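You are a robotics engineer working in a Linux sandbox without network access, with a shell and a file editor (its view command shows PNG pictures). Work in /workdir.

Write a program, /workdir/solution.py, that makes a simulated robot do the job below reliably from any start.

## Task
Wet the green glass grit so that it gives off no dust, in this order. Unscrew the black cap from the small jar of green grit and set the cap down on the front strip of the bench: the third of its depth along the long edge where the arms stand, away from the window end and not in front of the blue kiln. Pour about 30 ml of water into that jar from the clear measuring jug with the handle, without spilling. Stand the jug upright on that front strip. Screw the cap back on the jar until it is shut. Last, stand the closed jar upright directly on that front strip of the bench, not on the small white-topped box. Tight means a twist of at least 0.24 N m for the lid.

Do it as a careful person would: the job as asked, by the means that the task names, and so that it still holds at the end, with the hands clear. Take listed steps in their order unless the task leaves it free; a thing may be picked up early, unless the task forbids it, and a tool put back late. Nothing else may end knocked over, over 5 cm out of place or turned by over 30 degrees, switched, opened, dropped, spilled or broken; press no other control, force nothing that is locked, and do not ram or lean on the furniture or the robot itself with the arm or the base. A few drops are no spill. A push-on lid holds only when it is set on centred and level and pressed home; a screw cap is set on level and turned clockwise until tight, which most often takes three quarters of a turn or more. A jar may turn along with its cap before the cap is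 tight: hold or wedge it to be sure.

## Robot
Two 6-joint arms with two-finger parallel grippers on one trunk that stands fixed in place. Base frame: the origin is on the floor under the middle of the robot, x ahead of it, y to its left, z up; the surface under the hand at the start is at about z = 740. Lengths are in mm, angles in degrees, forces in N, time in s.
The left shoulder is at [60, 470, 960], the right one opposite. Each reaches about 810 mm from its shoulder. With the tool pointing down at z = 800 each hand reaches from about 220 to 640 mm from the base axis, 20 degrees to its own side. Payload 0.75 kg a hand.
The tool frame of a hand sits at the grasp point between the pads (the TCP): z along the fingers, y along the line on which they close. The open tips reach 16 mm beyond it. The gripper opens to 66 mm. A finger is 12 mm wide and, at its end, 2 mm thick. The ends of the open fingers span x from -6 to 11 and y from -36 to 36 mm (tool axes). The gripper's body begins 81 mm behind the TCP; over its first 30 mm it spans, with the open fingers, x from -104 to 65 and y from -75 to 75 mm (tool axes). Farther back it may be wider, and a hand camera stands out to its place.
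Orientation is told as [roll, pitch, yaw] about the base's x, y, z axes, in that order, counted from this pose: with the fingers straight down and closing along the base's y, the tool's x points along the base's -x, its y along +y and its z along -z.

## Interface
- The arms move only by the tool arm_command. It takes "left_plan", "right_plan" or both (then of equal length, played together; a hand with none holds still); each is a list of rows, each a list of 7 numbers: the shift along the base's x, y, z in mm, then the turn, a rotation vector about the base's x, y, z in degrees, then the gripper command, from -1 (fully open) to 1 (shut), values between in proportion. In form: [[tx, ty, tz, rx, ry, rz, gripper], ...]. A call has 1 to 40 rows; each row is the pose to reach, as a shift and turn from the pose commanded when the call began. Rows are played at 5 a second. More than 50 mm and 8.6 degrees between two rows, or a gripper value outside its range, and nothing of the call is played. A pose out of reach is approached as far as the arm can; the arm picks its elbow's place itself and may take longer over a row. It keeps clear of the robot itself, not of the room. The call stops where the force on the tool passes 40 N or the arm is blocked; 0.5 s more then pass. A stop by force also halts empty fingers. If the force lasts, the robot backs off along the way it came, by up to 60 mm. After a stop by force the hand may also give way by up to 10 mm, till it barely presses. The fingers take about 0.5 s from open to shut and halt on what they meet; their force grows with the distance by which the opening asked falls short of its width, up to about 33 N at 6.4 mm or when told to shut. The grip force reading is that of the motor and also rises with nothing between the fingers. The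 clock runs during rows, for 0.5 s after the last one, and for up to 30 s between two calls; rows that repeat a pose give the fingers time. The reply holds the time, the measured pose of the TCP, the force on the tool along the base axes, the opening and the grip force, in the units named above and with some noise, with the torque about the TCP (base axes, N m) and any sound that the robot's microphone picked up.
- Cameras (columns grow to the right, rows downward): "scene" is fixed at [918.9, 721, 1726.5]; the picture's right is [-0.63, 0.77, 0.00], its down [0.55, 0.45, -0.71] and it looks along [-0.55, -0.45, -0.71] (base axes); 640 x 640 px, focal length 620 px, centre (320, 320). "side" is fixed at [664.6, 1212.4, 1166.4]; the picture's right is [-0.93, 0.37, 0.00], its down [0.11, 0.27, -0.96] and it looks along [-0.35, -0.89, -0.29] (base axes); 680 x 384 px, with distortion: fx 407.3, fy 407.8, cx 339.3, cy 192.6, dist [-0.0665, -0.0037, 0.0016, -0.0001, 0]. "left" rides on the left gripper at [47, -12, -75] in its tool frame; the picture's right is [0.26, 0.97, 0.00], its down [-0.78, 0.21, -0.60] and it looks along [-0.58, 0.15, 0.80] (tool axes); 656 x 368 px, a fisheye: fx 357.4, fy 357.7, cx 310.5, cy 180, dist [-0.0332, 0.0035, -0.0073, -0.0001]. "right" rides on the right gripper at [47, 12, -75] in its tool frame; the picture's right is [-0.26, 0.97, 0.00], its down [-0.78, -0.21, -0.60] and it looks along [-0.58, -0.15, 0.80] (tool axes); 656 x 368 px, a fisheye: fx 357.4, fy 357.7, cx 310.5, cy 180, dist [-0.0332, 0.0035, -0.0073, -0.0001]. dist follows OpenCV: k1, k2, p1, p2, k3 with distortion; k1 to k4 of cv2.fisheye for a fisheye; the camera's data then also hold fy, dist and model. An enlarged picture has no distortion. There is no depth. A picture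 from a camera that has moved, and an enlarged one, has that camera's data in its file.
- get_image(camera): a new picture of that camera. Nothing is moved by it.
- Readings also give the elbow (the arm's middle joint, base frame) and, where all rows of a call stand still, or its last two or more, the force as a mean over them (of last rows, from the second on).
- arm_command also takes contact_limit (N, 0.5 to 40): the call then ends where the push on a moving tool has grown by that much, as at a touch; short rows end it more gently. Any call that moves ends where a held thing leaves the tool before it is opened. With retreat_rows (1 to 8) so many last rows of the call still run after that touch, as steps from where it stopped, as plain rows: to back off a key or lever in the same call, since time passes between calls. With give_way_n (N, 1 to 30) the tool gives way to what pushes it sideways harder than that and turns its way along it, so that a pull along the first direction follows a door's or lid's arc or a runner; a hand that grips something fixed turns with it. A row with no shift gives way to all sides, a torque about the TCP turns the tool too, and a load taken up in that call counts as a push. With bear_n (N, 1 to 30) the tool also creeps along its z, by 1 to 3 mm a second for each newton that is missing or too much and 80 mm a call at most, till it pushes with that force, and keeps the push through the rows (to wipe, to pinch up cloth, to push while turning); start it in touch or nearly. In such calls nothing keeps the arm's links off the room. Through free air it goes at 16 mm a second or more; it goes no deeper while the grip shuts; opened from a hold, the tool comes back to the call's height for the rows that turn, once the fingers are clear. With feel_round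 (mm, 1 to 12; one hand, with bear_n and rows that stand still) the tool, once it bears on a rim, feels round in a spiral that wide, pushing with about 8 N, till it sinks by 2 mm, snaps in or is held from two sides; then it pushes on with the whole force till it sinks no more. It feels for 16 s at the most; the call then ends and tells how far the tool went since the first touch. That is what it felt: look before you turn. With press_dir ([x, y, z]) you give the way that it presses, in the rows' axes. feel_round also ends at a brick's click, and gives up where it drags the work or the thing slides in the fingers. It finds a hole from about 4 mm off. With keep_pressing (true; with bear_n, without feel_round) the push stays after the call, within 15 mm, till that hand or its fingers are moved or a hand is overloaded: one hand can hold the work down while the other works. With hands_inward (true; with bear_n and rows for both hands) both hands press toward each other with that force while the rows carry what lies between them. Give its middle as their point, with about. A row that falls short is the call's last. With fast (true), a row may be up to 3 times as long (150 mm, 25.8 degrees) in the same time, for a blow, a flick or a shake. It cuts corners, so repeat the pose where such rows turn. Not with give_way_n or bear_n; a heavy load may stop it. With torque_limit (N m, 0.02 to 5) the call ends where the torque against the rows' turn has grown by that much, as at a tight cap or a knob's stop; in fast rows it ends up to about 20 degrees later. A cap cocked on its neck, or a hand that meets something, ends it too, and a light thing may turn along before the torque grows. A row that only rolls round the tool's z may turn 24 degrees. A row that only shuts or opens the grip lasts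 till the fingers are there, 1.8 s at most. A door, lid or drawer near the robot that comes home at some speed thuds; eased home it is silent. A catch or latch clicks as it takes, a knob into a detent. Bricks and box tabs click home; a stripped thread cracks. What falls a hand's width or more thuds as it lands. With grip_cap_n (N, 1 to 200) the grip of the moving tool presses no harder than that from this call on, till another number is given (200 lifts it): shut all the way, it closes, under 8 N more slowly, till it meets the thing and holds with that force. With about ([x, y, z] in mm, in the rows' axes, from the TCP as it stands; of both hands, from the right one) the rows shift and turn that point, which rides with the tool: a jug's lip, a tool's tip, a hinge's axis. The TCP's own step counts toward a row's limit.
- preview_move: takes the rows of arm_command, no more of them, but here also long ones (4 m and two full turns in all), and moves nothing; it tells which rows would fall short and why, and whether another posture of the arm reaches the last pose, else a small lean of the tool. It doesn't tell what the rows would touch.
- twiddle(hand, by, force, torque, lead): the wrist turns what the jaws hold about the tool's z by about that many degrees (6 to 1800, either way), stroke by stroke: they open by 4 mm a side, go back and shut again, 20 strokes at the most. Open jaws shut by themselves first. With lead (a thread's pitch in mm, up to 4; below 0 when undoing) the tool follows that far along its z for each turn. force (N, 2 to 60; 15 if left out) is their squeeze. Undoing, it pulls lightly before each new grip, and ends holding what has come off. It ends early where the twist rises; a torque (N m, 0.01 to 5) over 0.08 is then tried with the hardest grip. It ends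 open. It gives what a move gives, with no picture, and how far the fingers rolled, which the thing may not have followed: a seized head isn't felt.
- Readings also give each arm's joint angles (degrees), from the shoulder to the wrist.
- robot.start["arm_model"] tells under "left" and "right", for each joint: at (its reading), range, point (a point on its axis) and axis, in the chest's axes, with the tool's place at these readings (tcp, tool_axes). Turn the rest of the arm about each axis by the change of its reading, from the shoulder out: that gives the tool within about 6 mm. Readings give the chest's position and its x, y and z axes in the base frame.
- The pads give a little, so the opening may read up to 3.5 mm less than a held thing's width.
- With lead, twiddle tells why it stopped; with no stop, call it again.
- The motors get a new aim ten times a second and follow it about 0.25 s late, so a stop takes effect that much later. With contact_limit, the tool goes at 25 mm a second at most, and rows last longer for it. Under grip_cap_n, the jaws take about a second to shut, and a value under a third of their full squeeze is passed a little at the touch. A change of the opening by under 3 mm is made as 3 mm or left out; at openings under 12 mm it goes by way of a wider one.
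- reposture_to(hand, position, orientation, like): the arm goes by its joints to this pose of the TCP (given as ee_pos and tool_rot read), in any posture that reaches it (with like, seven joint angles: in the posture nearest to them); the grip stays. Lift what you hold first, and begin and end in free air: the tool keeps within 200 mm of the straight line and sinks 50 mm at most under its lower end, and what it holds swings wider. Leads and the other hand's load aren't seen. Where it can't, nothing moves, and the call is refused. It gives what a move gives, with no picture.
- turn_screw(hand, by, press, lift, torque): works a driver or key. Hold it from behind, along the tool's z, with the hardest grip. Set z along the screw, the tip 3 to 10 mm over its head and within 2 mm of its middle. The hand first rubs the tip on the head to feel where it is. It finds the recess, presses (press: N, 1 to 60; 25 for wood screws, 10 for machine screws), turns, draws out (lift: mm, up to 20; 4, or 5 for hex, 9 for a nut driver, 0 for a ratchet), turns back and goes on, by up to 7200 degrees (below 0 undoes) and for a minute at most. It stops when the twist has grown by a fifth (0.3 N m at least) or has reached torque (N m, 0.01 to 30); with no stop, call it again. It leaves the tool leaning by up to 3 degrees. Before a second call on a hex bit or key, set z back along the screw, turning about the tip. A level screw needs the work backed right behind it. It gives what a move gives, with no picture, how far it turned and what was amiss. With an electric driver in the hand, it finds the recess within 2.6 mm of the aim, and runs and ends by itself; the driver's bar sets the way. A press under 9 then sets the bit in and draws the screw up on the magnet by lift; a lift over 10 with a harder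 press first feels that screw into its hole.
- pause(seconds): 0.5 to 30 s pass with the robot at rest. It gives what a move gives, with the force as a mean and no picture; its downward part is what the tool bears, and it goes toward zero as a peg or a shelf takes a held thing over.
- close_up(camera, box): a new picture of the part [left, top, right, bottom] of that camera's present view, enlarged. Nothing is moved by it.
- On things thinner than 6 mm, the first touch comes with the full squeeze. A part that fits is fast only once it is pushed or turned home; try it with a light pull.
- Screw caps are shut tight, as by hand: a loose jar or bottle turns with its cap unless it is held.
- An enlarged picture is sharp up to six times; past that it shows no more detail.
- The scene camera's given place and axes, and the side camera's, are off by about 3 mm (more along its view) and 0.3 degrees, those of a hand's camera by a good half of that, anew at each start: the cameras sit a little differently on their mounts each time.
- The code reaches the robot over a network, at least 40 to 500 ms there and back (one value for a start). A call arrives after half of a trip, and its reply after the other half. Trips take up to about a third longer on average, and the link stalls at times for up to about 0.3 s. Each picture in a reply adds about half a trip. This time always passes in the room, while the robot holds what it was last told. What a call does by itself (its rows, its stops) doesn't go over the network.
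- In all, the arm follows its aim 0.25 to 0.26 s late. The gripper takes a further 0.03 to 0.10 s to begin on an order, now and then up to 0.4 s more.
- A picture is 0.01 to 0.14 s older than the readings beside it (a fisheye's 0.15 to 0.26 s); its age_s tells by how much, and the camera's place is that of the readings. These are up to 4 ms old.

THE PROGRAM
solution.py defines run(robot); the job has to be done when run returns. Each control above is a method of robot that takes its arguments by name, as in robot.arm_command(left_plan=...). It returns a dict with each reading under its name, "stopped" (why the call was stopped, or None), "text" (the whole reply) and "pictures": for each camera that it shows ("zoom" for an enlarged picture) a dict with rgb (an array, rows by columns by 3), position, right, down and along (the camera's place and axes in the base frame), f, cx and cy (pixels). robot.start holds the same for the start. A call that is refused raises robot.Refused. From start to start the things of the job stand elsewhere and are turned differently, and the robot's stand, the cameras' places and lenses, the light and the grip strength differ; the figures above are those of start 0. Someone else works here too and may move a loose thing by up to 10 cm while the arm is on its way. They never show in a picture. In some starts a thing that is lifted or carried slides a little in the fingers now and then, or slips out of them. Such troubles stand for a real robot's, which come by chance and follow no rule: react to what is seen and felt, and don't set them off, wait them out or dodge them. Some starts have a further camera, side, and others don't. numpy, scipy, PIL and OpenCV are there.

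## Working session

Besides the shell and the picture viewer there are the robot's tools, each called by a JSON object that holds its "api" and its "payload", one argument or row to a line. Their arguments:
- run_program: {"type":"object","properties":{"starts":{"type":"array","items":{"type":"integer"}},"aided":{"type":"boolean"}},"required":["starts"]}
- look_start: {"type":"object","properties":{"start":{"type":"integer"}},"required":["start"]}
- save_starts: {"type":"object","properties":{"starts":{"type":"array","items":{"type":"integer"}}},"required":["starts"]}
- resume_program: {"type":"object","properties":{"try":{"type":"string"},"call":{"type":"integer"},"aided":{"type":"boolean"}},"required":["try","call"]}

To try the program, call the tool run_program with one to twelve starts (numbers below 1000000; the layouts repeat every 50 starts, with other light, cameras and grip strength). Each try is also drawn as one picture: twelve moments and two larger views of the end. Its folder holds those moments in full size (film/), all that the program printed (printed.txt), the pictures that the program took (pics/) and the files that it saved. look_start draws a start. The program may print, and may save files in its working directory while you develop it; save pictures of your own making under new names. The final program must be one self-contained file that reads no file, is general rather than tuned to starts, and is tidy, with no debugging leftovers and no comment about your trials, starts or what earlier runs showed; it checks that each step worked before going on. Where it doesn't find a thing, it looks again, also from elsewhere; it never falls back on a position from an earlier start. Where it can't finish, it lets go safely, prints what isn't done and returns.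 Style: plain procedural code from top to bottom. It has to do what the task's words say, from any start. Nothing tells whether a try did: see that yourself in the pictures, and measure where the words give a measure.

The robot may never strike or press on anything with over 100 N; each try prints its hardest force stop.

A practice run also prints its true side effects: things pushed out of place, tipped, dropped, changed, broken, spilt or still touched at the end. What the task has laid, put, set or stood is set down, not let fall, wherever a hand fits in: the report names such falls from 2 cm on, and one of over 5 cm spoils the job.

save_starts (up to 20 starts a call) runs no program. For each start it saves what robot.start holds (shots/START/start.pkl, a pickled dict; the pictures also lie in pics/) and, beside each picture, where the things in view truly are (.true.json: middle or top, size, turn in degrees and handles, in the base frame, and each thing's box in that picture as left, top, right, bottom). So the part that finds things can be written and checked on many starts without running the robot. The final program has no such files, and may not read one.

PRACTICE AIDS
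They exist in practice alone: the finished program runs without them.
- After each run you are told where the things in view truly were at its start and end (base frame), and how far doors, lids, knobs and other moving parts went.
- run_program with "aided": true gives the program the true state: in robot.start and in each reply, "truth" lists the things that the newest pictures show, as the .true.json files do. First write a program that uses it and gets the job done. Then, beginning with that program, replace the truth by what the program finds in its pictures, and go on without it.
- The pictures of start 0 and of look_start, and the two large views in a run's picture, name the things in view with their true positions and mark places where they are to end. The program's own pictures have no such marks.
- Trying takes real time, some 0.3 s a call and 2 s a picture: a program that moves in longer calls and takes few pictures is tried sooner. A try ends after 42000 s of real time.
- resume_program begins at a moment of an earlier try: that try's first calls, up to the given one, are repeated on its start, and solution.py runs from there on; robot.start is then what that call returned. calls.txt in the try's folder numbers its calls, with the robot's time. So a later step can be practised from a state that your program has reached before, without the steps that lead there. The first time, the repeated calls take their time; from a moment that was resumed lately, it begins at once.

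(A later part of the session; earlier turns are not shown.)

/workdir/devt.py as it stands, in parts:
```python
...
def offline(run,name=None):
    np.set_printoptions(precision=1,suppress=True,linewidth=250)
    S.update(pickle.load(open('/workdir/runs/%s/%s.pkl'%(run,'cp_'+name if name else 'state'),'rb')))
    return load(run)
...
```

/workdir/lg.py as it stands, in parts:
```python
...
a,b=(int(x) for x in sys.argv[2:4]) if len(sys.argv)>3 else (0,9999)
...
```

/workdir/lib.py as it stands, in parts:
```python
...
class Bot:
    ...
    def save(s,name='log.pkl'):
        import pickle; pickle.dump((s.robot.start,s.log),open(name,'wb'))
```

```bash
cd /workdir && sed -n 381,742p job.py; cat devt.py; cat sm.py
```

```text
                                   'level': (115, 27, 55, 170, [10, 25, 100, 45, 70, -125.]),
                                   'front': (pour_course(), 66, 175, 150, [40, 10, 110, 0, 70, 0.])}[view]
    reposture('right', inverse('right', S['jar'] + up * UP - back * heading(course), aim(course, dip), np.array(like))[0])


def handle_pose(back, up):
    R = aim(S['handle'] - 90, 6)
    return S['jug'] + 95 * heading(S['handle']) + (98 + up) * UP + (4 - back) * R[:, 2], R


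def take_jug():
    """Grips the jug's handle with the left hand, while the right one checks that the jug is still there."""
    gape('left', 36)
    go('left', *handle_pose(60, 140), [30, 5, 150, 5, -65, 0])
    confirm_jug('right')
    move('left', *handle_pose(45, 0), within=4)
    confirm_jug('right')
    move('left', *handle_pose(0, 0), step=12, within=4)
    grip('left', 'handle', 3, 12)
    P, R = pose('left')
    S['hang'] = R.T @ (S['jug'] - P), R.T @ turn(S['handle'] * UP) @ turn([0, -2.5, 0])
    S['taken'] = P, R
    shift('left', 28 * UP, step=8, relax=False)


def jug_pose():
    (P, R), (p, r) = pose('left'), S['hang']
    return P + R @ p, R @ r


def spout_goal(height):
    """Where the spout has to be for its lip to lie just inside the jar's near rim."""
    return S['jar'] + (MOUTH + height) * UP + SETBACK * heading(pour_course())


def pour_pose(tilt, height):
    """The left hand's pose that tips the jug by this much with its spout so high over the jar's rim."""
    J, (p, r) = turn(pour_course() * UP) @ turn([0, -tilt, 0]), S['hang']
    return spout_goal(height) - J @ SPOUT - J @ r.T @ p, J @ r.T


def frame_jar():
    """A picture of the jar and the jug over it, shifted so that the jar shows where it is known to stand."""
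    foot, J = jug_pose()
    picture = zoom('right', (foot + J @ PIVOT + S['jar'] + 30 * UP) / 2, 135)
    jar, _, match = locate(picture, open_jar_outline, S['jar'], 12)
    print('   frame', jar - S['jar'], across(picture, jar, jar - S['jar']), round(match, 2))  # dev
    if match < .4:
        raise Missed('the jar is no longer where it was')
    return shifted(picture, across(picture, jar, S['jar'] - jar), LEVEL, jar)


def sight_jug(pictures):
    """How the jug hangs in the fingers, and how far that moves the spout; one picture only corrects what it can tell."""
    (foot, J), (hand, R) = jug_pose(), pose('left')
    spout = foot + J @ SPOUT

    def outline(eye):
        return jug_outline(eye + PIVOT) - np.r_[PIVOT, 0, 0, 0]
    slides = [down * J[:, 2] + deeper * R[:, 2] for down in (0, 12) for deeper in (0, 12)][:len(pictures) ** 2]
    P, K, match = max((fit(pictures, outline, foot + J @ PIVOT - slide, J, [4, 4, 4, 2, 2, 2]) for slide in slides),
                      key=lambda f: f[2])
    change = P + K @ (SPOUT - PIVOT) - spout
    print('   jug', change, rotvec(K @ J.T), round(match, 2), [round(match_at(p, outline, P, K), 2) for p in pictures])  # dev
    if match < .22:
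        raise Missed('the jug cannot be made out over the jar')
    if len(pictures) == 1:
        change, K = across(pictures[0], spout, change), J
    return (R.T @ (spout + change - K @ SPOUT - hand), R.T @ K), norm(change)


def spout_place(q):
    """Where the spout is at these joint angles, and how far the jug is tipped."""
    (P, R), (p, r) = forward('left', q, S['errors']['left']), S['hang']
    P = P + pose('left')[0] - forward('left', joints('left'), S['errors']['left'])[0]
    return np.r_[P + R @ (p + r @ SPOUT), np.degrees(np.arccos(min((R @ r)[2, 2], 1)))]


def tipped(q, height, tilt):
    """The joint angles q with the wrist changed to give this height of the spout and tilt of the jug."""
    goal, wrist = np.r_[spout_goal(height), tilt], np.eye(6)[3:]

    def miss(x):
        return np.r_[(spout_place(q + x @ wrist) - goal) * [1, 1, 2, 10], .05 * x]
    return q + least_squares(miss, np.zeros(3)).x @ wrist


def glide(start, end, rows):
    """A joint path so gentle at both ends that the water does not slosh."""
    return [start + (end - start) * (1 - np.cos(np.pi * k / rows)) / 2 for k in range(1, rows + 1)]


def ready_pose(height):
    """Joint angles from which the wrist alone tips the jug into the pouring pose, with the water still far from the lip."""
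    return tipped(inverse('left', *pour_pose(71, CLEARANCE))[0], height, SAFE_TILT)


def aim_spout():
    """Sights the spout from the front and from the side and brings it down to the jar's rim."""
    watch('front')
    front = frame_jar()
    watch('level')
    S['hang'] = sight_jug([front, frame_jar()])[0]
    goal = ready_pose(16)
    for rows in (8, 3, 3, 3):
        follow('left', glide(joints('left'), goal, rows), relax=False)
        print('   arm miss', goal - joints('left'))  # dev
        if abs(goal - joints('left'))[:3].max() < .28:
            break
    follow('left', glide(joints('left'), tipped(joints('left'), CLEARANCE + 4, SAFE_TILT), 6))
    S['hang'] = sight_jug([frame_jar()])[0]


def bring_jug():
    shift('left', 130 * UP, relax=False)
    travel('left', inverse('left', *pour_pose(0, 160), np.array([48, 35, 85, 5, -25, 0.]))[0], step=30)
    follow('left', through('left', [pour_pose(45 * s, 160 - 120 * s) for s in eased(11)]), relax=False)
    follow('left', glide(joints('left'), ready_pose(22), 12))


def back_off():
    """Tips the jug back and lifts its spout clear of the jar."""
    q = joints('left')
    back = tipped(q, spout_place(q)[2] - spout_goal(0)[2] + 3, SAFE_TILT)
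    follow('left', glide(q, back, 8) + glide(back, tipped(back, 22, SAFE_TILT), 6), relax=False)


def dash(tilt):
    """Tips the jug this far for a moment: a slow trickle would spatter."""
    q = joints('left')
    peak = tipped(q, CLEARANCE, tilt)
    rise = glide(q, peak, int((tilt - spout_place(q)[3]) / 1.3) + 2)
    follow('left', rise + [peak] * 2 + glide(peak, tipped(peak, CLEARANCE, tilt - 7), 5), relax=False)


def pour():
    """Pours dash by dash, judging each tilt from what the last one gave. False if the jug shifts in the fingers."""
    width, tilt, wanted = opening('left'), S['tilt'] - 3, 0.
    while tilt < 88:
        before = S['poured']
        dash(tilt)
        time.sleep(1)
        S['tilt'], S['poured'] = tilt, max(gauge(), before + wanted / 3 * (before > 15))
        print('   DASH tilt', round(tilt, 2), 'now', spout_place(joints('left')) - np.r_[spout_goal(0), 0], 'level', round(S['level'], 1), 'ml', round(S['poured'], 1))  # dev
        if S['poured'] > DOSE - 3.5:
            return True
        if sight_jug([frame_jar()])[1] > 4.5 or abs(opening('left') - width) > .45:
            return False
        gain = max(S['poured'] - before, 1.5)
        wanted = min(DOSE - S['poured'], 16 + 1.5 * gain)
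        tilt += np.log(np.expm1(wanted / 10) / -np.expm1(-gain / 10)) / 1.12
    raise Stuck('the water in the jar does not rise to 30 ml')


def jar_wall():
    picture = zoom('right', S['jar'] + 42 * UP, 60)
    foot = fit([picture], open_jar_outline, S['jar'], LEVEL, [1.5, 1.5, 1.5, 0, 0, 0])[0]
    return unrolled(picture, S['jar'] + across(picture, foot, foot - S['jar']))


def gauge():
    """Reads from the water's height how much the jar holds; the grit takes up part of the room."""
    now, alike = register(S['wall'], jar_wall())
    print('   alike', round(alike, 2))  # dev
    if alike < .6:
        raise Missed('the jar is no longer where it was')
    S['level'] = water_line(S['wall'], now, S['least'])
    return np.interp(S['level'], [3, 22.5, 42], [0, 20.5, 60])


def return_jug():
    if spout_place(joints('left'))[3] > SAFE_TILT - 8:
        back_off()
    if spout_place(joints('left'))[3] > 15:
        follow('left', glide(joints('left'), inverse('left', *pour_pose(45, 45))[0], 12), relax=False)
        follow('left', through('left', [pour_pose(45 * (1 - s), 45 + 115 * s) for s in eased(10)]))
    P, R = S['taken']
    R = turn(2.5 * R[:, 2]) @ R
    if pose('left')[0][2] > P[2] + 80:
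        travel('left', inverse('left', P + 130 * UP, R, np.array([30, 5, 140, 5, -55, 0.]))[0], step=30)
    set_down('left', P, R)


def fill_jar():
    for attempt in range(6):
        aim_spout()
        if attempt == 0:
            S['wall'], S['least'] = jar_wall(), S['level']
        if pour():
            return
        back_off()
    raise Missed('the jug keeps shifting in the fingers')


def wet_grit():
    rise('right')
    watch('high')
    sight_box('right')
    ready_jug()
    found = examine('right', 'jar', S['jar'])
    if not found or norm(found[0] - at_height(S['box'], BOX_TOP)) > 16:
        centre_jar()
        raise Missed('the jar was not in the middle of the box')
    S['jar'] = at_height(found[0], BOX_TOP)
    zoom('right', S['jug'] + 25 * UP, 75), zoom('scene', S['jug'] + 25 * UP, 75), zoom('left', S['jug'] + 25 * UP, 75)  # dev
    take_jug()
    checkpoint('jug')  # dev
    bring_jug()
    checkpoint('brought')  # dev
    fill_jar()
    checkpoint('poured')  # dev


def stand_jug():
    if S['holds']['left'][0]:
        return_jug()
    watch('high')
    find('left', 'jug')
    zoom('right', S['jug'] + 25 * UP, 75), zoom('scene', S['jug'] + 25 * UP, 75), zoom('left', S['jug'] + 25 * UP, 75)  # dev
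    if norm(S['jug'] - S['stand']) > 40:
        ready_jug()


def held_rim():
    P, R = pose('right')
    return P + TOP_GRIP * R[:, 2]


def rim_gap(foot, spread):
    gap = cap_gap(held_rim() - foot, spread)
    if gap is None:
        raise Missed('the cap cannot be made out over the jar')
    return gap


def seat_cap():
    """Lowers the held cap over the jar's neck, centring it by what the hand at the jar sees; returns where to grip it."""
    _, axes, match = fit([look('right')], cap_outline, held_rim(), LEVEL, [2, 2, 2, 2, 2, 0])
    print('   cap', rotvec(axes), round(match, 2))  # dev
    if match < .4 or norm(rotvec(axes)[:2]) > 8:
        raise Missed('the cap sits askew in the fingers')
    S['jar'] = fit([look('left')], collar_outline, S['jar'], LEVEL, [2, 2, 1, 0, 0, 0])[0]
    foot = S['jar'] + disagreement()
    print('   disagreement', disagreement())  # dev
    hover('right', foot, foot[2] + 160, spin=clear_spin())
    R = overhead('right', foot, clear_spin())
    move('right', foot + 100 * UP - TOP_GRIP * R[:, 2], R, step=15, relax=False)
    for height, spread in ((82, 3.5), (78, 1.5)):
        move('right', foot + height * UP - TOP_GRIP * R[:, 2], R, step=4)
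        foot = held_rim() - rim_gap(foot, spread)
    S['sag'], shoulder = sag_of('right'), np.eye(6)[1]
    checkpoint('over')  # dev
    for attempt in range(8):
        centre('right', TOP_GRIP, at_height(foot, held_rim()[2]), .45)
        drop = np.degrees(((held_rim() - foot)[2] - 66.5 + attempt) / norm((foot - SHOULDER['right'])[:2]))
        follow('right', [joints('right') + drop * s * shoulder for s in np.linspace(.2, 1, 5)], relax=False,
               sag=np.where(shoulder, S['sag'], sag_of('right')))
        gap = rim_gap(foot, 1.2)
        if gap[2] < 70.8:
            return at_height(pose('right')[0], foot[2] + CAP_SEAT + TOP_GRIP)
        sight = S['jar'] + gap - S['view']['left']['position']
        foot = held_rim() - gap - sight * np.clip(MOUTH - gap[2], -2.5, 0) / sight[2]
    unload()
    raise Missed('the cap does not go over the neck')


def screw_down(place):
    """Turns the seated cap stroke by stroke until it resists, and does so again when gripped afresh."""
    spin, turned, resisted = joints('right')[5], 0, 0
    S['shut'] = True
    for _ in range(9):
        resisted = resisted + 1 if roll('right', STROKE, rise=-1, step=4, torque_limit=.3) else 0
        turned += joints('right')[5] - spin
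        regrip(spin, place)
        if resisted == 2:
            break
    else:
        raise Missed('the cap does not get tight')
    checkpoint('tight')  # dev
    light = slit(look_at_collar(1), S['jar'])
    print('   turned', round(turned), 'slit', round(light, 2))  # dev
    if turned < 180 or light > .26:
        raise Missed('the cap jams before it is down')


def shut_jar():
    if cap_on_jar():
        open_jar()
    hold_jar()
    take_top('cap', clear_spin())
    shift('right', (BOX_TOP + 150 - pose('right')[0][2]) * UP)
    checkpoint('picked')  # dev
    screw_down(seat_cap())
    withdraw('left')


def stand_jar():
    if not S['holds']['right'][0]:
        find('right', 'jar')
        take_top('jar', 0)
    carry_jar(S['park'])
    find('right', 'jar')
    if norm(S['jar'] - S['park']) > 40:
        raise Missed('the jar does not stand where it was set down')
    rise('left')


def free_hand(hand):
    held, (P, R) = S['holds'][hand][0], pose(hand)
    if held == 'cap':
        park_cap()
    elif held == 'handle':
        return_jug()
    elif held == 'rim':
        set_down(hand, at_height(P, BENCH + RIM_GRIP), R)
    else:
        withdraw(hand)


def clear_hand(hand):
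    if not S['holds'][hand][0]:
        hover(hand, np.array([330., 330. if hand == 'left' else -330., 0.]), 1050)


def let_go():
    """Sets down whatever the hands carry and takes them clear, as far as that can be done."""
    for action in (free_hand, clear_hand):
        for hand in ('right', 'left'):
            try:
                action(hand)
            except Stuck as trouble:
                print('While letting go: %s.' % trouble)


STEPS = [(survey, 'finding the jar'),
         (ready_jug, 'making room beside the jar'),
         (open_jar, 'unscrewing the cap and setting it down'),
         (wet_grit, 'pouring the water'),
         (stand_jug, 'standing the jug on the front strip'),
         (shut_jar, 'screwing the cap back on'),
         (stand_jar, 'standing the jar on the front strip')]


def work(steps):
    for done, (step, _) in enumerate(steps):
        for attempt in range(5):
            try:
                step()
                checkpoint(step.__name__)  # dev
                break
            except Stuck as trouble:
                print('TROUBLE', step.__name__, trouble)  # dev
                let_go()
                if attempt == 4 or not isinstance(trouble, Missed):
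                    print('Stopped: %s. Not done: %s.' % (trouble, '; '.join(words for _, words in steps[done:])))
                    return
    print('Done.')


def run(robot):
    begin(robot)
    work(STEPS)
"""dev only: logging wrappers"""
import sys, time, pickle, traceback, numpy as np
import arm
from arm import S
LOG=[]; T0=time.time()
def store(e):
    with open('log.stream','ab') as f: pickle.dump(e,f)
def install(*mods):
    raw_call, raw_look, raw_zoom = arm.call, arm.look, arm.zoom
    def call(control, **a):
        r=raw_call(control, **a); S['calls']=S.get('calls',0)+1
        if 'truth' in r:
            jars=[t for t in r['truth'] if t['name']=='lid']
            T={t['name']:t for t in r['truth'] if t['name']!='lid'}
            for t in jars:
                if t['centre'][0]<S.get('jarx',600)+200: T['lid']=t
            S['truth']=T
        if control not in ('get_image','close_up'):
            h='left' if 'left_plan' in a or a.get('hand')=='left' else 'right'
            f=sys._getframe(1); names=[]
            while f and len(names)<3:
                if f.f_code.co_name not in ('follow','call'): names.append(f.f_code.co_name)
                f=f.f_back
            p,R=arm.pose(h)
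            print('%3d %5.1f %s %-22s'%(S['calls'],r['t'],h[0],'<'.join(names[:2])),np.round(p,1),'q',arm.joints(h),'F',r[h+'_wrist_force'],r[h+'_wrist_torque'],'o',r[h+'_opening'])
            if h=='right' and S['holds']['left'][0]=='jar': print('          left',np.round(arm.pose('left')[0],1),r['left_wrist_force'],r['left_opening'])
            extra=[l for l in r['text'].split('\n') if not l.startswith(('left_','right_','chest','t:')) and 'joints allow' not in l and 'stops so far' not in l]
            if extra: print('   >>',extra)
            watch()
        return r
    def keep(cam,p):
        store(dict(tag=sys._getframe(2).f_code.co_name,camera=cam,call=S['calls'],picture=p,truth=S.get('truth'),errors=dict(S['errors']),box=S.get('box'),
            now={k:v for k,v in S['now'].items() if k not in('pictures','truth')},poses={h:arm.pose(h) for h in('left','right')})); watch()
    def look(c): p=raw_look(c); keep(c,p); return p
    def zoom(c,*a): p=raw_zoom(c,*a); keep(c+'_zoom',p); return p
    for m in (arm,)+mods: m.call,m.look,m.zoom=call,look,zoom
LAST={}
def watch():
    o=''
    for n in ('green frit jar','lid','measuring jug','dark lens box'):
        t=S.get('truth',{}).get(n)
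        if not t: continue
        v=[*t['centre'],t['yaw'],t['tilt']]
        if n not in LAST or np.abs(np.array(v)-LAST[n]).max()>1.5:
            LAST[n]=v; o+='  %s %s'%(n.split()[-1],[int(x) for x in v])
    if o: print('         true'+o)
def dev(body):
    np.set_printoptions(precision=1,suppress=True,linewidth=250)
    out,sys.stdout=sys.stdout,open('out.txt','w',buffering=1)
    st=S['robot'].start
    if 'truth' in st and 'truth' not in S:
        S['truth']={t['name']:t for t in st['truth'] if t['name']!='lid'}; S['jarx']=S['truth']['green frit jar']['centre'][0]
    try: body()
    except Exception:
        traceback.print_exc(file=sys.stdout); traceback.print_exc(file=out,limit=-2)
    sys.stdout.flush(); sys.stdout=out
    pickle.dump({k:v for k,v in S.items() if k!='robot'},open('state.pkl','wb'))
def checkpoint(name):
    print('CHECKPOINT',name,S['calls'],'real',round(time.time()-T0)); sys.stdout.flush()
    pickle.dump({k:v for k,v in S.items() if k!='robot'},open('cp_%s.pkl'%name,'wb'))
def restore(robot,run,name):
    S.update(pickle.load(open('/workdir/runs/%s/cp_%s.pkl'%(run,name),'rb')),robot=robot)
    if 'left_ee_pos' in robot.start: S['now']=robot.start
def offline(run,name=None):
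    np.set_printoptions(precision=1,suppress=True,linewidth=250)
    S.update(pickle.load(open('/workdir/runs/%s/%s.pkl'%(run,'cp_'+name if name else 'state'),'rb')))
    return load(run)
def load(run):
    import os
    d='/workdir/runs/%s/'%run
    if os.path.exists(d+'log.pkl'): return pickle.load(open(d+'log.pkl','rb'))
    L=[]
    with open(d+'log.stream','rb') as f:
        while True:
            try: L.append(pickle.load(f))
            except Exception: return L
import sys,glob,re
# summary of a batch: sm.py 030
for d in sorted(glob.glob('runs/%s_start*'%sys.argv[1]),key=lambda d:int(d.split('start')[1])):
    t=open(d+'/out.txt').read().split('\n'); n=0; o=[]; ml=[]; push=0
    for l in t:
        m=re.match(r' *(\d+) +[\d.]+ [lr] (\S+)',l)
        if m:
            n=int(m.group(1)); push+=m.group(2).startswith('seat_cap<')
        if l.startswith('   DASH'): w=l.split(); ml.append('%s:%s'%(w[2][:4],w[-1]))
        if l.startswith(('TROUBLE','   turned','Done','Stopped','   REFUSED','Traceback')): o.append('%d %s'%(n,l.strip()[:110]))
    print(d[5:],' '.join(ml),'| pushes',push,'| aims',sum('watch' in l for l in t)); print('     ',' || '.join(o))
```

```bash
cd /workdir && python3 sm.py 033; for s in 23 24 26 27 28 30 32 33 35 36 37 39; do echo == $s; grep -E "collar|gap|disagree" runs/033_start$s/out.txt | head -7; done
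```

```text
033_start23 63.0:0.0 66.2:0.0 69.4:0.4 72.7:10.1 74.7:23.9 74.8:31.6 | pushes 2 | aims 4
      193 turned 266 slit 0.07 || 206 Done.
033_start24 63.0:0.0 66.2:0.0 69.4:0.0 72.7:3.8 75.5:21.9 75.9:31.6 | pushes 2 | aims 4
      197 turned 284 slit -0.02 || 210 Done.
033_start26 63.0:0.0 66.2:0.0 69.4:0.4 72.7:7.4 69.7:7.4 72.9:11.1 75.5:21.9 76.0:33.3 | pushes 1 | aims 6
      169 TROUBLE shut_jar the cap cannot be made out over the jar || 203 TROUBLE shut_jar the cap cannot be made out over the jar || 273 turned 265 slit -0.02 || 286 Done.
033_start27 63.0:0.0 66.2:0.0 69.4:0.4 72.7:8.2 75.0:23.1 75.3:33.3 | pushes 1 | aims 4
      187 turned 268 slit 0.09 || 200 Done.
033_start28 63.0:0.0 66.2:0.0 69.4:0.6 72.7:14.3 74.1:28.0 | pushes 1 | aims 4
      186 turned 264 slit 0.03 || 199 Done.
033_start30 63.0:0.0 66.2:0.0 69.4:0.0 72.7:9.7 74.8:26.8 | pushes 3 | aims 4
      209 turned 265 slit 0.12 || 222 Done.
033_start32 63.0:0.0 66.2:0.0 69.4:0.0 72.7:7.4 75.2:20.4 75.9:30.8 | pushes 1 | aims 4
      191 turned 264 slit -0.03 || 204 Done.
033_start33 63.0:0.0 66.2:0.0 69.4:2.7 72.4:8.8 69.4:9.3 72.6:21.1 73.2:24.1 74.3:26.0 75.2:49.5 | pushes 1 | aims 6
      221 turned 265 slit -0.02 || 234 Done.
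033_start35 63.0:0.0 66.2:0.0 69.4:0.8 72.7:16.8 73.8:26.4 73.4:34.1 | pushes 1 | aims 4
      198 turned 335 slit 0.0 || 211 Done.
033_start36 63.0:0.0 66.2:0.0 63.2:0.0 66.4:0.0 69.7:2.1 72.7:16.4 73.9:28.0 | pushes 3 | aims 6
      169 TROUBLE shut_jar the cap cannot be made out over the jar || 203 TROUBLE shut_jar the cap cannot be made out over the jar || 237 TROUBLE shut_jar the cap cannot be made out over the jar || 327 turned 261 slit -0.02 || 340 Done.
033_start37 63.0:0.0 66.2:0.0 69.4:0.2 72.7:9.5 74.8:21.1 75.5:36.1 | pushes 1 | aims 4
      191 turned 267 slit 0.0 || 204 Done.
033_start39 63.0:0.0 66.2:0.0 69.4:0.0 72.7:7.1 75.2:24.3 75.1:33.3 | pushes 4 | aims 4
      235 turned 298 slit 0.01 || 248 Done.
== 23
  9  10.4 l fingers<gape           [ 286.4  231.1 1055.4] q [44.1 -4.7 96.6  1.8 91.  -2. ] F [10.2, -12.0, 6.3] [0.38, 0.24, 0.04] o 44.0
 24  39.8 l fingers<gape           [385.5 181.7 948.1] q [ 39.6  18.2  87.3   1.9  76.5 -78. ] F [3.0, -1.5, -1.9] [-0.01, 0.1, 0.01] o 65.9
   collar [ 375.6 -158.2  808. ] [-1.9 -2.6  2. ] 0.6
   gap [-0.2 -0.7 78.4] guess [-2.7 -2.4 76. ] 0.55
 79 142.5 l fingers<gape           [ 327.2  245.7 1054.2] q [37.7 -0.5 92.   1.7 91.2 -1.6] F [7.8, -7.0, 0.2] [-0.35, -0.25, 0.01] o 35.5
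126 248.2 l fingers<gape           [409.1 266.8 858.5] q [ 36.5  34.8 145.9  19.  -85.1   2.5] F [-1.5, -1.1, 4.5] [0.1, 0.38, 0.07] o 66.0
   disagreement [1.5 1.8 0. ]
== 24
  9   8.1 l fingers<gape           [ 240.3  237.4 1057.2] q [ 50.3 -12.9 103.7   1.2  89.   -2.3] F [5.9, -7.7, 2.2] [-0.06, 0.12, 0.02] o 43.9
 22  32.8 l fingers<gape           [333.2 143.  940. ] q [ 49.   15.   92.3   1.2  71.5 102.5] F [1.8, -1.1, -2.9] [0.05, -0.03, 0.01] o 66.0
   collar [ 321.4 -157.8  808. ] [-1.5 -0.8  2. ] 0.66
   gap [-1.   1.6 80.5] guess [ 0.4 -3.  78.6] 0.53
 77 121.9 l fingers<gape           [ 280.2  212.6 1051. ] q [47.5 -3.8 95.3  1.3 89.1 -1.9] F [-1.1, 0.1, -9.9] [-0.4, -0.22, -0.01] o 36.0
124 216.2 l fingers<gape           [400.1 215.5 848.1] q [ 26.3  36.3 143.  -17.6 -86.4  -1. ] F [2.0, -1.3, -9.3] [-0.22, -0.19, 0.01] o 65.9
   disagreement [ 7.4 -1.8  0. ]
== 26
  9   8.0 l fingers<gape           [ 245.5  245.3 1056.6] q [ 51.3 -11.6 103.4   1.7  88.1   3.9] F [8.8, -9.8, 4.4] [0.12, 0.16, -0.04] o 44.0
 23  35.8 l fingers<gape           [375.2 175.3 941.2] q [  43.5   17.6   89.1    1.7   72.4 -118.1] F [7.0, -7.0, -0.4] [0.22, 0.26, -0.05] o 66.0
   collar [ 330.2 -146.6  807.1] [ 0.1 -1.9  1.1] 0.62
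   gap [-2.8 -1.5 78.8] guess [-3.  -1.3 76.4] 0.54
 80 128.0 l fingers<gape           [ 293.6  225.4 1051.8] q [46.9 -2.9 95.2  1.7 87.7  3.6] F [-0.1, -1.2, -7.8] [-0.36, -0.14, 0.01] o 36.1
142 249.8 l fingers<gape           [405.7 235.4 860.9] q [ 31.3  33.7 146.2  -5.  -87.7   2.4] F [2.2, -1.5, -7.3] [-0.22, -0.28, 0.05] o 66.0
   disagreement [ 1.8 -1.   0. ]
== 27
  9   8.3 l fingers<gape           [ 289.   232.3 1055.4] q [47.1 -5.2 98.2 -0.1 89.1  0.9] F [8.9, -8.8, 4.3] [0.31, 0.32, 0.0] o 43.9
 22  34.4 l fingers<gape           [383.9 146.9 942.5] q [ 45.8  22.2  83.3  -0.5  75.8 148.5] F [-3.8, 4.2, -2.0] [-0.15, -0.17, -0.03] o 65.8
   collar [ 385.  -149.7  807.9] [-1.   0.9  1.9] 0.61
   gap [ 1.  -0.1 77. ] guess [-1.4 -0.1 76.3] 0.53
 77 126.3 l fingers<gape           [ 325.5  244.2 1053.9] q [41.5 -1.9 95.  -0.3 88.4  1. ] F [6.4, -5.0, -0.8] [-0.4, -0.26, -0.06] o 36.0
124 220.7 l fingers<gape           [430.2 266.1 847.2] q [ 27.8  38.  144.4  -3.5 -87.6  -1.7] F [0.7, 0.2, -6.5] [-0.25, -0.4, 0.01] o 66.0
   disagreement [0.8 1.4 0. ]
== 28
  9  11.4 l fingers<gape           [ 299.2  183.7 1052.7] q [48.9  2.6 88.9  4.  88.1 -1.2] F [4.3, -7.3, -1.6] [-0.24, -0.26, 0.03] o 43.9
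 22  38.7 l fingers<gape           [419.1 217.1 938.6] q [33.9 18.2 89.4  4.3 70.5 57.9] F [-2.1, 0.6, -5.1] [-0.09, -0.31, 0.05] o 66.0
   collar [ 385.8 -207.3  807.9] [ 0.  -1.   1.9] 0.69
   gap [ 0.8  0.8 79.7] guess [-0.6 -0.2 78. ] 0.5
 78 146.1 l fingers<gape           [ 330.6  251.  1053.8] q [37.1 -2.7 94.6  4.1 86.7 -1.8] F [10.4, -7.1, 0.3] [-0.28, -0.21, 0.03] o 36.0
122 248.6 l fingers<gape           [432.8 274.1 850.9] q [ 23.8  35.8 146.1  -0.2 -90.   -2.2] F [1.9, 0.3, -7.7] [-0.14, -0.29, -0.1] o 65.5
   disagreement [ 5.3 -0.2  0. ]
== 30
  9   8.2 l fingers<gape           [ 319.2  234.  1053.7] q [40.1  0.5 91.1  3.8 89.1 -1.7] F [9.1, -8.7, 2.1] [0.17, 0.02, 0.02] o 43.9
 22  34.7 l fingers<gape           [422.2 190.  943.3] q [ 36.3  23.5  80.    3.8  76.3 147. ] F [1.5, -0.8, -2.9] [-0.17, -0.06, 0.0] o 66.0
 26  40.3 l fingers<gape           [ 359.6  282.8 1053.1] q [30.   1.1 90.5  3.6 88.8 -1.5] F [8.1, -5.4, 1.0] [-0.05, -0.22, 0.04] o 43.9
 39  61.0 l fingers<gape           [420.5 190.6 941.3] q [ 36.1  23.4  80.6   3.6  75.5 -33.4] F [1.4, -0.2, -3.0] [-0.28, -0.23, 0.02] o 66.0
   collar [ 417.8 -149.1  808. ] [ 0.9 -1.6  2. ] 0.58
   gap [-1.  -0.2 79.6] guess [ 0.4 -1.5 78.2] 0.49
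 96 151.1 l fingers<gape           [ 350.3  284.6 1053.7] q [30.6 -0.5 92.4  3.8 88.7 -1.5] F [10.7, -7.4, 4.0] [0.01, -0.01, 0.01] o 35.6
== 32
  9   9.6 l fingers<gape           [ 325.4  230.8 1054.5] q [42.7  1.3 89.8 -0.7 91.1 -2.1] F [10.7, -10.7, 5.6] [0.33, 0.15, 0.05] o 44.0
 22  34.7 l fingers<gape           [452.6 270.5 945.7] q [27.3 19.3 86.1 -0.3 75.6 55.7] F [-1.6, 1.0, -2.0] [0.26, 0.24, -0.01] o 65.4
   collar [ 425.4 -146.8  808. ] [-2.5  0.4  2. ] 0.6
   gap [-0.5 -1.2 83. ] guess [-1.1  0.5 81.7] 0.43
 81 135.1 l fingers<gape           [ 355.3  296.4 1054.7] q [31.  -1.9 93.7 -0.7 89.5 -1.8] F [10.8, -6.9, 3.2] [-0.13, -0.11, 0.03] o 35.6
131 239.6 l fingers<gape           [461.8 344.1 852.1] q [ 12.7  36.1 143.2 -12.  -85.   -2.4] F [5.7, 0.0, -6.7] [0.05, -0.01, -0.12] o 66.0
   disagreement [2.1 0.5 0. ]
== 33
 23  21.2 l fingers<gape           [ 154.2  220.  1058.2] q [ 70.3 -16.5 108.1   2.2  89.5   1.5] F [4.5, -9.5, 2.3] [0.11, 0.14, -0.03] o 44.0
 37  49.0 l fingers<gape           [374.8 175.9 943. ] q [43.6 17.  90.1  2.2 73.1 59.8] F [-3.6, 3.0, -5.1] [-0.12, -0.03, 0.05] o 66.0
   collar [ 336.2 -146.3  808. ] [ 0.8 -2.3  2. ] 0.58
   gap [-0.9 -1.6 80.5] guess [-3.  -3.1 77.8] 0.45
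 93 148.8 l fingers<gape           [ 289.6  224.4 1053.7] q [47.9 -4.2 96.7  2.1 88.4  1.3] F [3.7, -4.2, -3.3] [-0.27, -0.09, 0.04] o 35.7
160 292.1 l fingers<gape           [399.6 231.2 854.9] q [ 33.9  36.  147.4  -1.  -90.1  -2.3] F [1.8, -0.3, -3.1] [0.03, -0.03, -0.02] o 66.0
   disagreement [1.  4.3 0. ]
== 35
  9   9.7 l fingers<gape           [ 297.1  189.5 1052.9] q [51.2  1.4 89.6 -0.4 90.4  4.1] F [7.6, -10.8, 3.8] [0.15, 0.03, 0.04] o 44.0
 22  34.5 l fingers<gape           [385.  147.8 941.9] q [ 45.7  20.7  84.1  -0.4  75.4 -28.4] F [0.8, -0.9, -3.4] [-0.11, -0.26, 0.01] o 66.0
   collar [ 384.1 -202.7  804. ] [-5.2 -0.5 -2. ] 0.19
   gap [-9.5 -1.9 79.2] guess [-3.5 -3.1 76.5] 0.54
 80 133.2 l fingers<gape           [ 323.3  252.6 1054.4] q [40.9 -3.9 95.5 -0.8 89.3  3.8] F [10.8, -7.2, -0.2] [-0.33, -0.27, -0.01] o 35.6
130 236.7 l fingers<gape           [409.8 274.4 851.7] q [ 38.9  36.2 148.3  17.  -90.1   5.3] F [0.7, -4.8, -5.7] [0.03, 0.03, 0.09] o 66.0
   disagreement [4.2 0.8 0. ]
== 36
  9  10.1 l fingers<gape           [ 242.2  244.4 1057.6] q [ 50.4 -10.7 103.2  -0.7  91.   -4. ] F [8.5, -10.9, 5.6] [0.14, 0.25, 0.03] o 43.9
 22  39.0 l fingers<gape           [372.3 172.4 946.3] q [  43.3   18.7   87.7   -0.5   76.6 -125.4] F [1.1, -1.2, -3.2] [0.08, -0.05, -0.01] o 66.0
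   collar [ 329.5 -148.1  808. ] [-1.5  0.   2. ] 0.5
   gap [-8.8 -5.1 79.5] guess [-4.3 -1.6 76.5] 0.37
   gap [-8.5 -1.7 81.8] guess [-4.3 -1.6 76.5] 0.47
 83 145.8 l fingers<gape           [ 286.   227.8 1052. ] q [46.4 -2.1 95.1 -0.9 91.2 -3.6] F [-1.0, -0.3, -7.8] [-0.23, -0.32, 0.0] o 35.6
142 273.2 l fingers<gape           [392.8 235.  853.9] q [ 31.8  36.1 145.6  -7.5 -85.7  -4.2] F [-0.5, 0.1, -0.1] [-0.25, -0.25, 0.07] o 66.0
== 37
  9   9.7 l fingers<gape           [ 330.   239.1 1052.9] q [40.1  3.  86.9  2.8 94.7  2.5] F [9.8, -8.7, 3.0] [0.21, 0.1, -0.05] o 44.1
 22  33.9 l fingers<gape           [459.6 282.2 939.6] q [24.9 21.  83.3  3.1 78.5 61.3] F [6.5, -3.3, 1.0] [0.21, 0.17, -0.04] o 65.5
   collar [ 430.7 -138.7  808. ] [ 0.  -4.1  2. ] 0.67
   gap [-1.  -0.1 80. ] guess [-3.7 -4.5 77.8] 0.43
 80 134.1 l fingers<gape           [ 362.3  306.  1053.9] q [28.4 -0.2 90.7  2.8 93.   2.5] F [8.5, -3.9, -1.8] [-0.3, -0.32, 0.01] o 35.7
127 235.4 l fingers<gape           [462.2 347.8 849.9] q [ 13.5  35.4 143.2  -4.4 -82.    1.1] F [-0.8, -0.7, -4.6] [-0.08, -0.38, 0.11] o 66.1
   disagreement [1.9 0.  0. ]
== 39
 23  18.5 l fingers<gape           [ 223.8  194.6 1055.7] q [60.2 -5.4 97.3  0.8 87.2  4.1] F [5.4, -10.4, 0.7] [-0.15, -0.24, 0.05] o 44.0
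 36  44.6 l fingers<gape           [450.1 271.1 941.4] q [27.7 19.1 87.1  0.9 71.9 62.6] F [-4.4, 3.0, -5.1] [-0.22, -0.26, 0.0] o 65.9
   collar [ 425.6 -142.8  808. ] [ 2. -4.  2.] 0.56
   gap [-1.1  0.8 78.8] guess [-1.3 -2.3 77.4] 0.54
 92 139.8 l fingers<gape           [ 356.2  294.3 1054.6] q [31.6 -1.7 93.4  0.9 86.9  4.6] F [12.1, -9.6, 4.2] [-0.17, -0.28, 0.06] o 36.0
140 238.6 l fingers<gape           [465.6 337.2 855.1] q [ 14.5  35.7 142.9  -8.9 -87.2   3.9] F [4.8, -3.5, 0.1] [0.15, 0.34, 0.09] o 65.9
   disagreement [-0.   1.5  0. ]
```

```bash
cd /workdir && cat lg.py; du -sh runs; df -h . | tail -1
```

```text
import sys,re
# compact log view: lg.py RUN [from to]
t=open(f'runs/{sys.argv[1]}/out.txt').read().split('\n')
a,b=(int(x) for x in sys.argv[2:4]) if len(sys.argv)>3 else (0,9999)
n=0
for l in t:
    m=re.match(r' *(\d+) +[\d.]+ [lr] ',l)
    if m: n=int(m.group(1))
    if a<=n<=b:
        l=re.sub(r' +',' ',l).replace('[ ','[').replace(' ]',']')
        if '-f' not in sys.argv: l=re.sub(r' F \[.*?\] \[.*?\]','',l)
        l=l.replace('the force on the tool changed by as much as was asked; the commanded pose now lies on the row\'s line, as far along as the tool got','CONTACT')
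        print(l[:230])
14G	runs
/dev/vda        252G   15G   67G  19% /
```

```bash
cd /workdir; python3 lg.py 033_start35 36 66; cat > t50.py <<'E'
import sys,numpy as np,cv2
import arm,see,job,devt
from arm import *
from see import *
from PIL import Image
ims=[]
for s in sys.argv[1:]:
    L=devt.offline('033_start'+s)
    es=[e for e in L if e['tag']=='look_at_collar'][:2]
    for e in es:
        ims.append(e['picture']['rgb'])
W=np.vstack([np.hstack(ims[i:i+2]) for i in range(0,len(ims),2)])
Image.fromarray(W).save('view/a.png')
E
python3 t50.py 35 36 26
```

```text
 37 55.6 r move<take_top [390.2 -202.3 890.] q [38. 17.4 99.7 3.5 62.5 -46.4] o 66.0
 left [382.9 -200.6 845.8] [-3.8, 6.6, 3.0] 49.6
 38 57.5 r fingers<grip [390.3 -201.9 889.9] q [38. 17.4 99.8 3.6 62.4 -46.5] o 42.2
 left [384.4 -199.8 845.6] [-2.9, 5.8, 1.5] 49.6
 true jar [382, -200, 843, -90, 1] lid [382, -200, 877, -90, 1]
 39 59.9 r roll<unscrew [389.5 -200.8 890.1] q [38.1 17.4 99.8 4. 62.2 -60.7] o 42.2
 left [383.7 -200.1 845.5] [-3.1, 3.5, 1.5] 48.7
 true jar [380, -198, 843, -85, 1] lid [380, -199, 877, -76, 1]
 40 63.0 r roll<unscrew [388.5 -200.8 891.5] q [38.3 17.2 99.8 4. 61.9 -135.9] o 42.2
 left [379.4 -202.8 846.2] [-0.8, -3.1, -0.4] 48.7
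 true jar [376, -201, 844, -85, 1] lid [376, -201, 878, 0, 0]
 41 64.3 r unload<regrip [388.7 -200.6 891.4] q [38.3 17.2 99.9 3.9 61.8 -135.9] o 42.2
 left [379.7 -202.6 846.] [-0.5, -2.4, 0.5] 48.7
 42 65.8 r fingers<regrip [388.4 -200.4 891.3] q [38.3 17.2 99.9 4.1 61.7 -135.9] o 51.1
 left [381.1 -201.9 845.9] [0.5, -0.7, -0.5] 48.7
 true lid [378, -200, 878, 0, 1]
 43 69.2 r roll<regrip [389.7 -198.1 890.7] q [38.3 17.2 100. 4. 61.5 -46.5] o 51.1
 left [381.5 -201.5 845.4] [0.4, -1.2, 0.0] 48.7
 true jar [378, -200, 843, -85, 1]
 44 70.1 r centre<regrip [389.9 -200.2 890.3] q [38.1 17.2 100. 4. 61.8 -46.3] o 51.1
 left [381.5 -201.6 845.3] [0.1, 0.0, 0.8] 48.7
 45 72.0 r fingers<grip [388.1 -199.9 890.7] q [38.2 17.2 100. 4.2 62.3 -46.3] o 42.5
 left [382.9 -201. 845.6] [0.2, 0.1, 0.2] 48.7
 true lid [380, -199, 877, 1, 1]
 46 75.5 r roll<unscrew [386.9 -200.6 891.5] q [38.2 17.1 99.9 4.6 62.1 -136.1] o 42.5
 left [378.9 -202.5 845.3] [-1.2, -0.8, -0.1] 48.7
 true jar [375, -201, 843, -85, 1] lid [375, -201, 878, 90, 1]
 47 76.7 r unload<regrip [387.2 -200.4 891.4] q [38.2 17.1 100. 4.6 61.9 -136.1] o 42.5
 left [379.3 -202.3 845.2] [-0.8, -0.8, 0.8] 48.7
 48 78.2 r fingers<regrip [386.8 -200.2 891.3] q [38.2 17.1 100.1 4.7 61.9 -136.2] o 51.5
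 left [379.9 -202.2 845.] [-0.1, -0.7, 0.1] 48.7
 49 81.7 r roll<regrip [387.5 -198.1 891.] q [38.2 17.1 100.1 4.7 61.8 -46.8] o 51.5
 left [380.4 -202. 845.] [-0.7, 0.1, 0.3] 48.7
 50 82.8 r centre<regrip [389.9 -201.3 890.8] q [37.6 17.1 100.2 4.9 61.9 -46.5] o 51.5
 left [381.1 -201.6 845.1] [0.1, -0.4, -0.2] 48.7
 true jar [377, -200, 843, -85, 0] lid [377, -200, 878, 91, 0]
 51 84.7 r fingers<grip [388.8 -200.5 891.] q [37.8 17. 100.2 4.9 61.9 -46.4] o 42.2
 left [383.7 -200.3 845.1] [1.0, -0.8, 0.8] 48.7
 true jar [380, -198, 843, -85, 1] lid [380, -199, 878, 92, 1]
 52 88.1 r roll<unscrew [387.1 -201.2 892.2] q [37.9 16.9 100.1 5. 61.9 -136.1] o 42.2
 left [378.6 -202.9 845.1] [-1.2, -0.9, -0.1] 48.7
 true jar [375, -201, 843, -86, 1] lid [375, -201, 879, -179, 1]
 53 89.4 r unload<regrip [387.6 -201.1 892.2] q [37.9 16.9 100.2 5. 61.6 -136.] o 42.2
 left [379. -202.5 845.1] [-1.0, 0.6, -0.6] 48.7
 54 90.7 r fingers<regrip [387.2 -201.1 891.9] q [37.9 16.8 100.3 5.1 61.5 -136.2] o 51.1
 left [379.7 -202. 845.1] [-1.5, 0.4, -0.5] 48.7
 55 94.2 r roll<regrip [388.4 -199.7 891.7] q [37.8 16.8 100.4 5.1 61.6 -46.8] o 51.1
 left [380.1 -201.8 845.1] [-0.9, -0.3, 0.6] 48.7
 true lid [377, -200, 879, -178, 1]
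 56 95.0 r centre<regrip [389.4 -200.8 891.7] q [37.5 16.8 100.4 5.2 61.6 -46.6] o 51.1
 left [380.6 -201.7 845.1] [-0.3, -0.3, 0.8] 48.7
 57 96.9 r fingers<grip [388.4 -200. 891.6] q [37.7 16.8 100.4 5.4 61.7 -46.4] o 42.2
 left [382.8 -200.8 845.1] [0.3, -1.4, -0.5] 48.7
 true jar [379, -199, 843, -85, 2] lid [380, -199, 880, -178, 2]
 58 100.4 r roll<unscrew [388. -201.6 892.6] q [37.8 16.8 100.2 5.3 61.6 -136.3] o 42.2
 left [379.8 -202.4 845.3] [-0.9, -0.5, 1.1] 48.4
 true jar [376, -200, 843, -85, 2] lid [376, -202, 880, -88, 1]
 59 102.7 r move<unscrew [386.8 -205.1 901.8] q [37.5 16. 99.5 5. 64. -136.3] o 42.2
 left [379.6 -202.5 845.5] [-1.2, -0.8, -0.2] 48.7
 true lid [375, -205, 890, -88, 0]
 collar [384.1 -202.7 804.] [-5.2 -0.5 -2.] 0.19
 gap [-9.5 -1.9 79.2] guess [-3.5 -3.1 76.5] 0.54
 61 104.6 r move<shift [387.4 -205.2 940.3] q [37.4 13.2 95.6 5. 70.6 -136.2] o 42.2
 left [380.3 -202.3 845.4] [-1.7, 1.7, 0.3] 48.7
 true lid [376, -206, 928, -88, 0]
 62 107.5 r move<park_cap [398.6 -364.4 932.9] q [15.8 2.5 111.7 3.6 64.9 -140.6] o 42.2
 left [380.4 -201.9 845.3] [-0.8, 0.9, 0.4] 48.4
 true lid [391, -364, 921, -104, 1]
 63 109.6 r move<set_down [396.7 -364.2 784.5] q [15.8 20.4 121.1 3.7 38.3 -140.9] o 42.2
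 left [380.7 -201.8 845.3] [-0.2, 0.9, 0.1] 48.4
 true lid [390, -365, 772, -104, 1]
 64 112.4 r move<lower [397.2 -365. 759.] q [15.7 24.5 121.5 3.6 33.5 -141.] o 42.2
 left [381.1 -201.7 845.4] [1.2, -0.1, 0.1] 48.7
 >> ["stopped in row 10 (right hand): CONTACT"]
 true lid [390, -365, 747, -104, 1]
 65 114.3 r fingers<withdraw [397.3 -365. 759.] q [15.7 24.5 121.5 3.6 33.5 -141.] o 66.0
 left [381. -201.7 845.5] [0.7, 1.1, -0.1] 48.4
 66 116.6 r move<withdraw [394.3 -365.6 829.9] q [15.8 13.6 120. 3.5 46.6 -140.3] o 66.0
 left [381. -201.6 845.5] [0.5, 0.6, 0.0] 48.4
```

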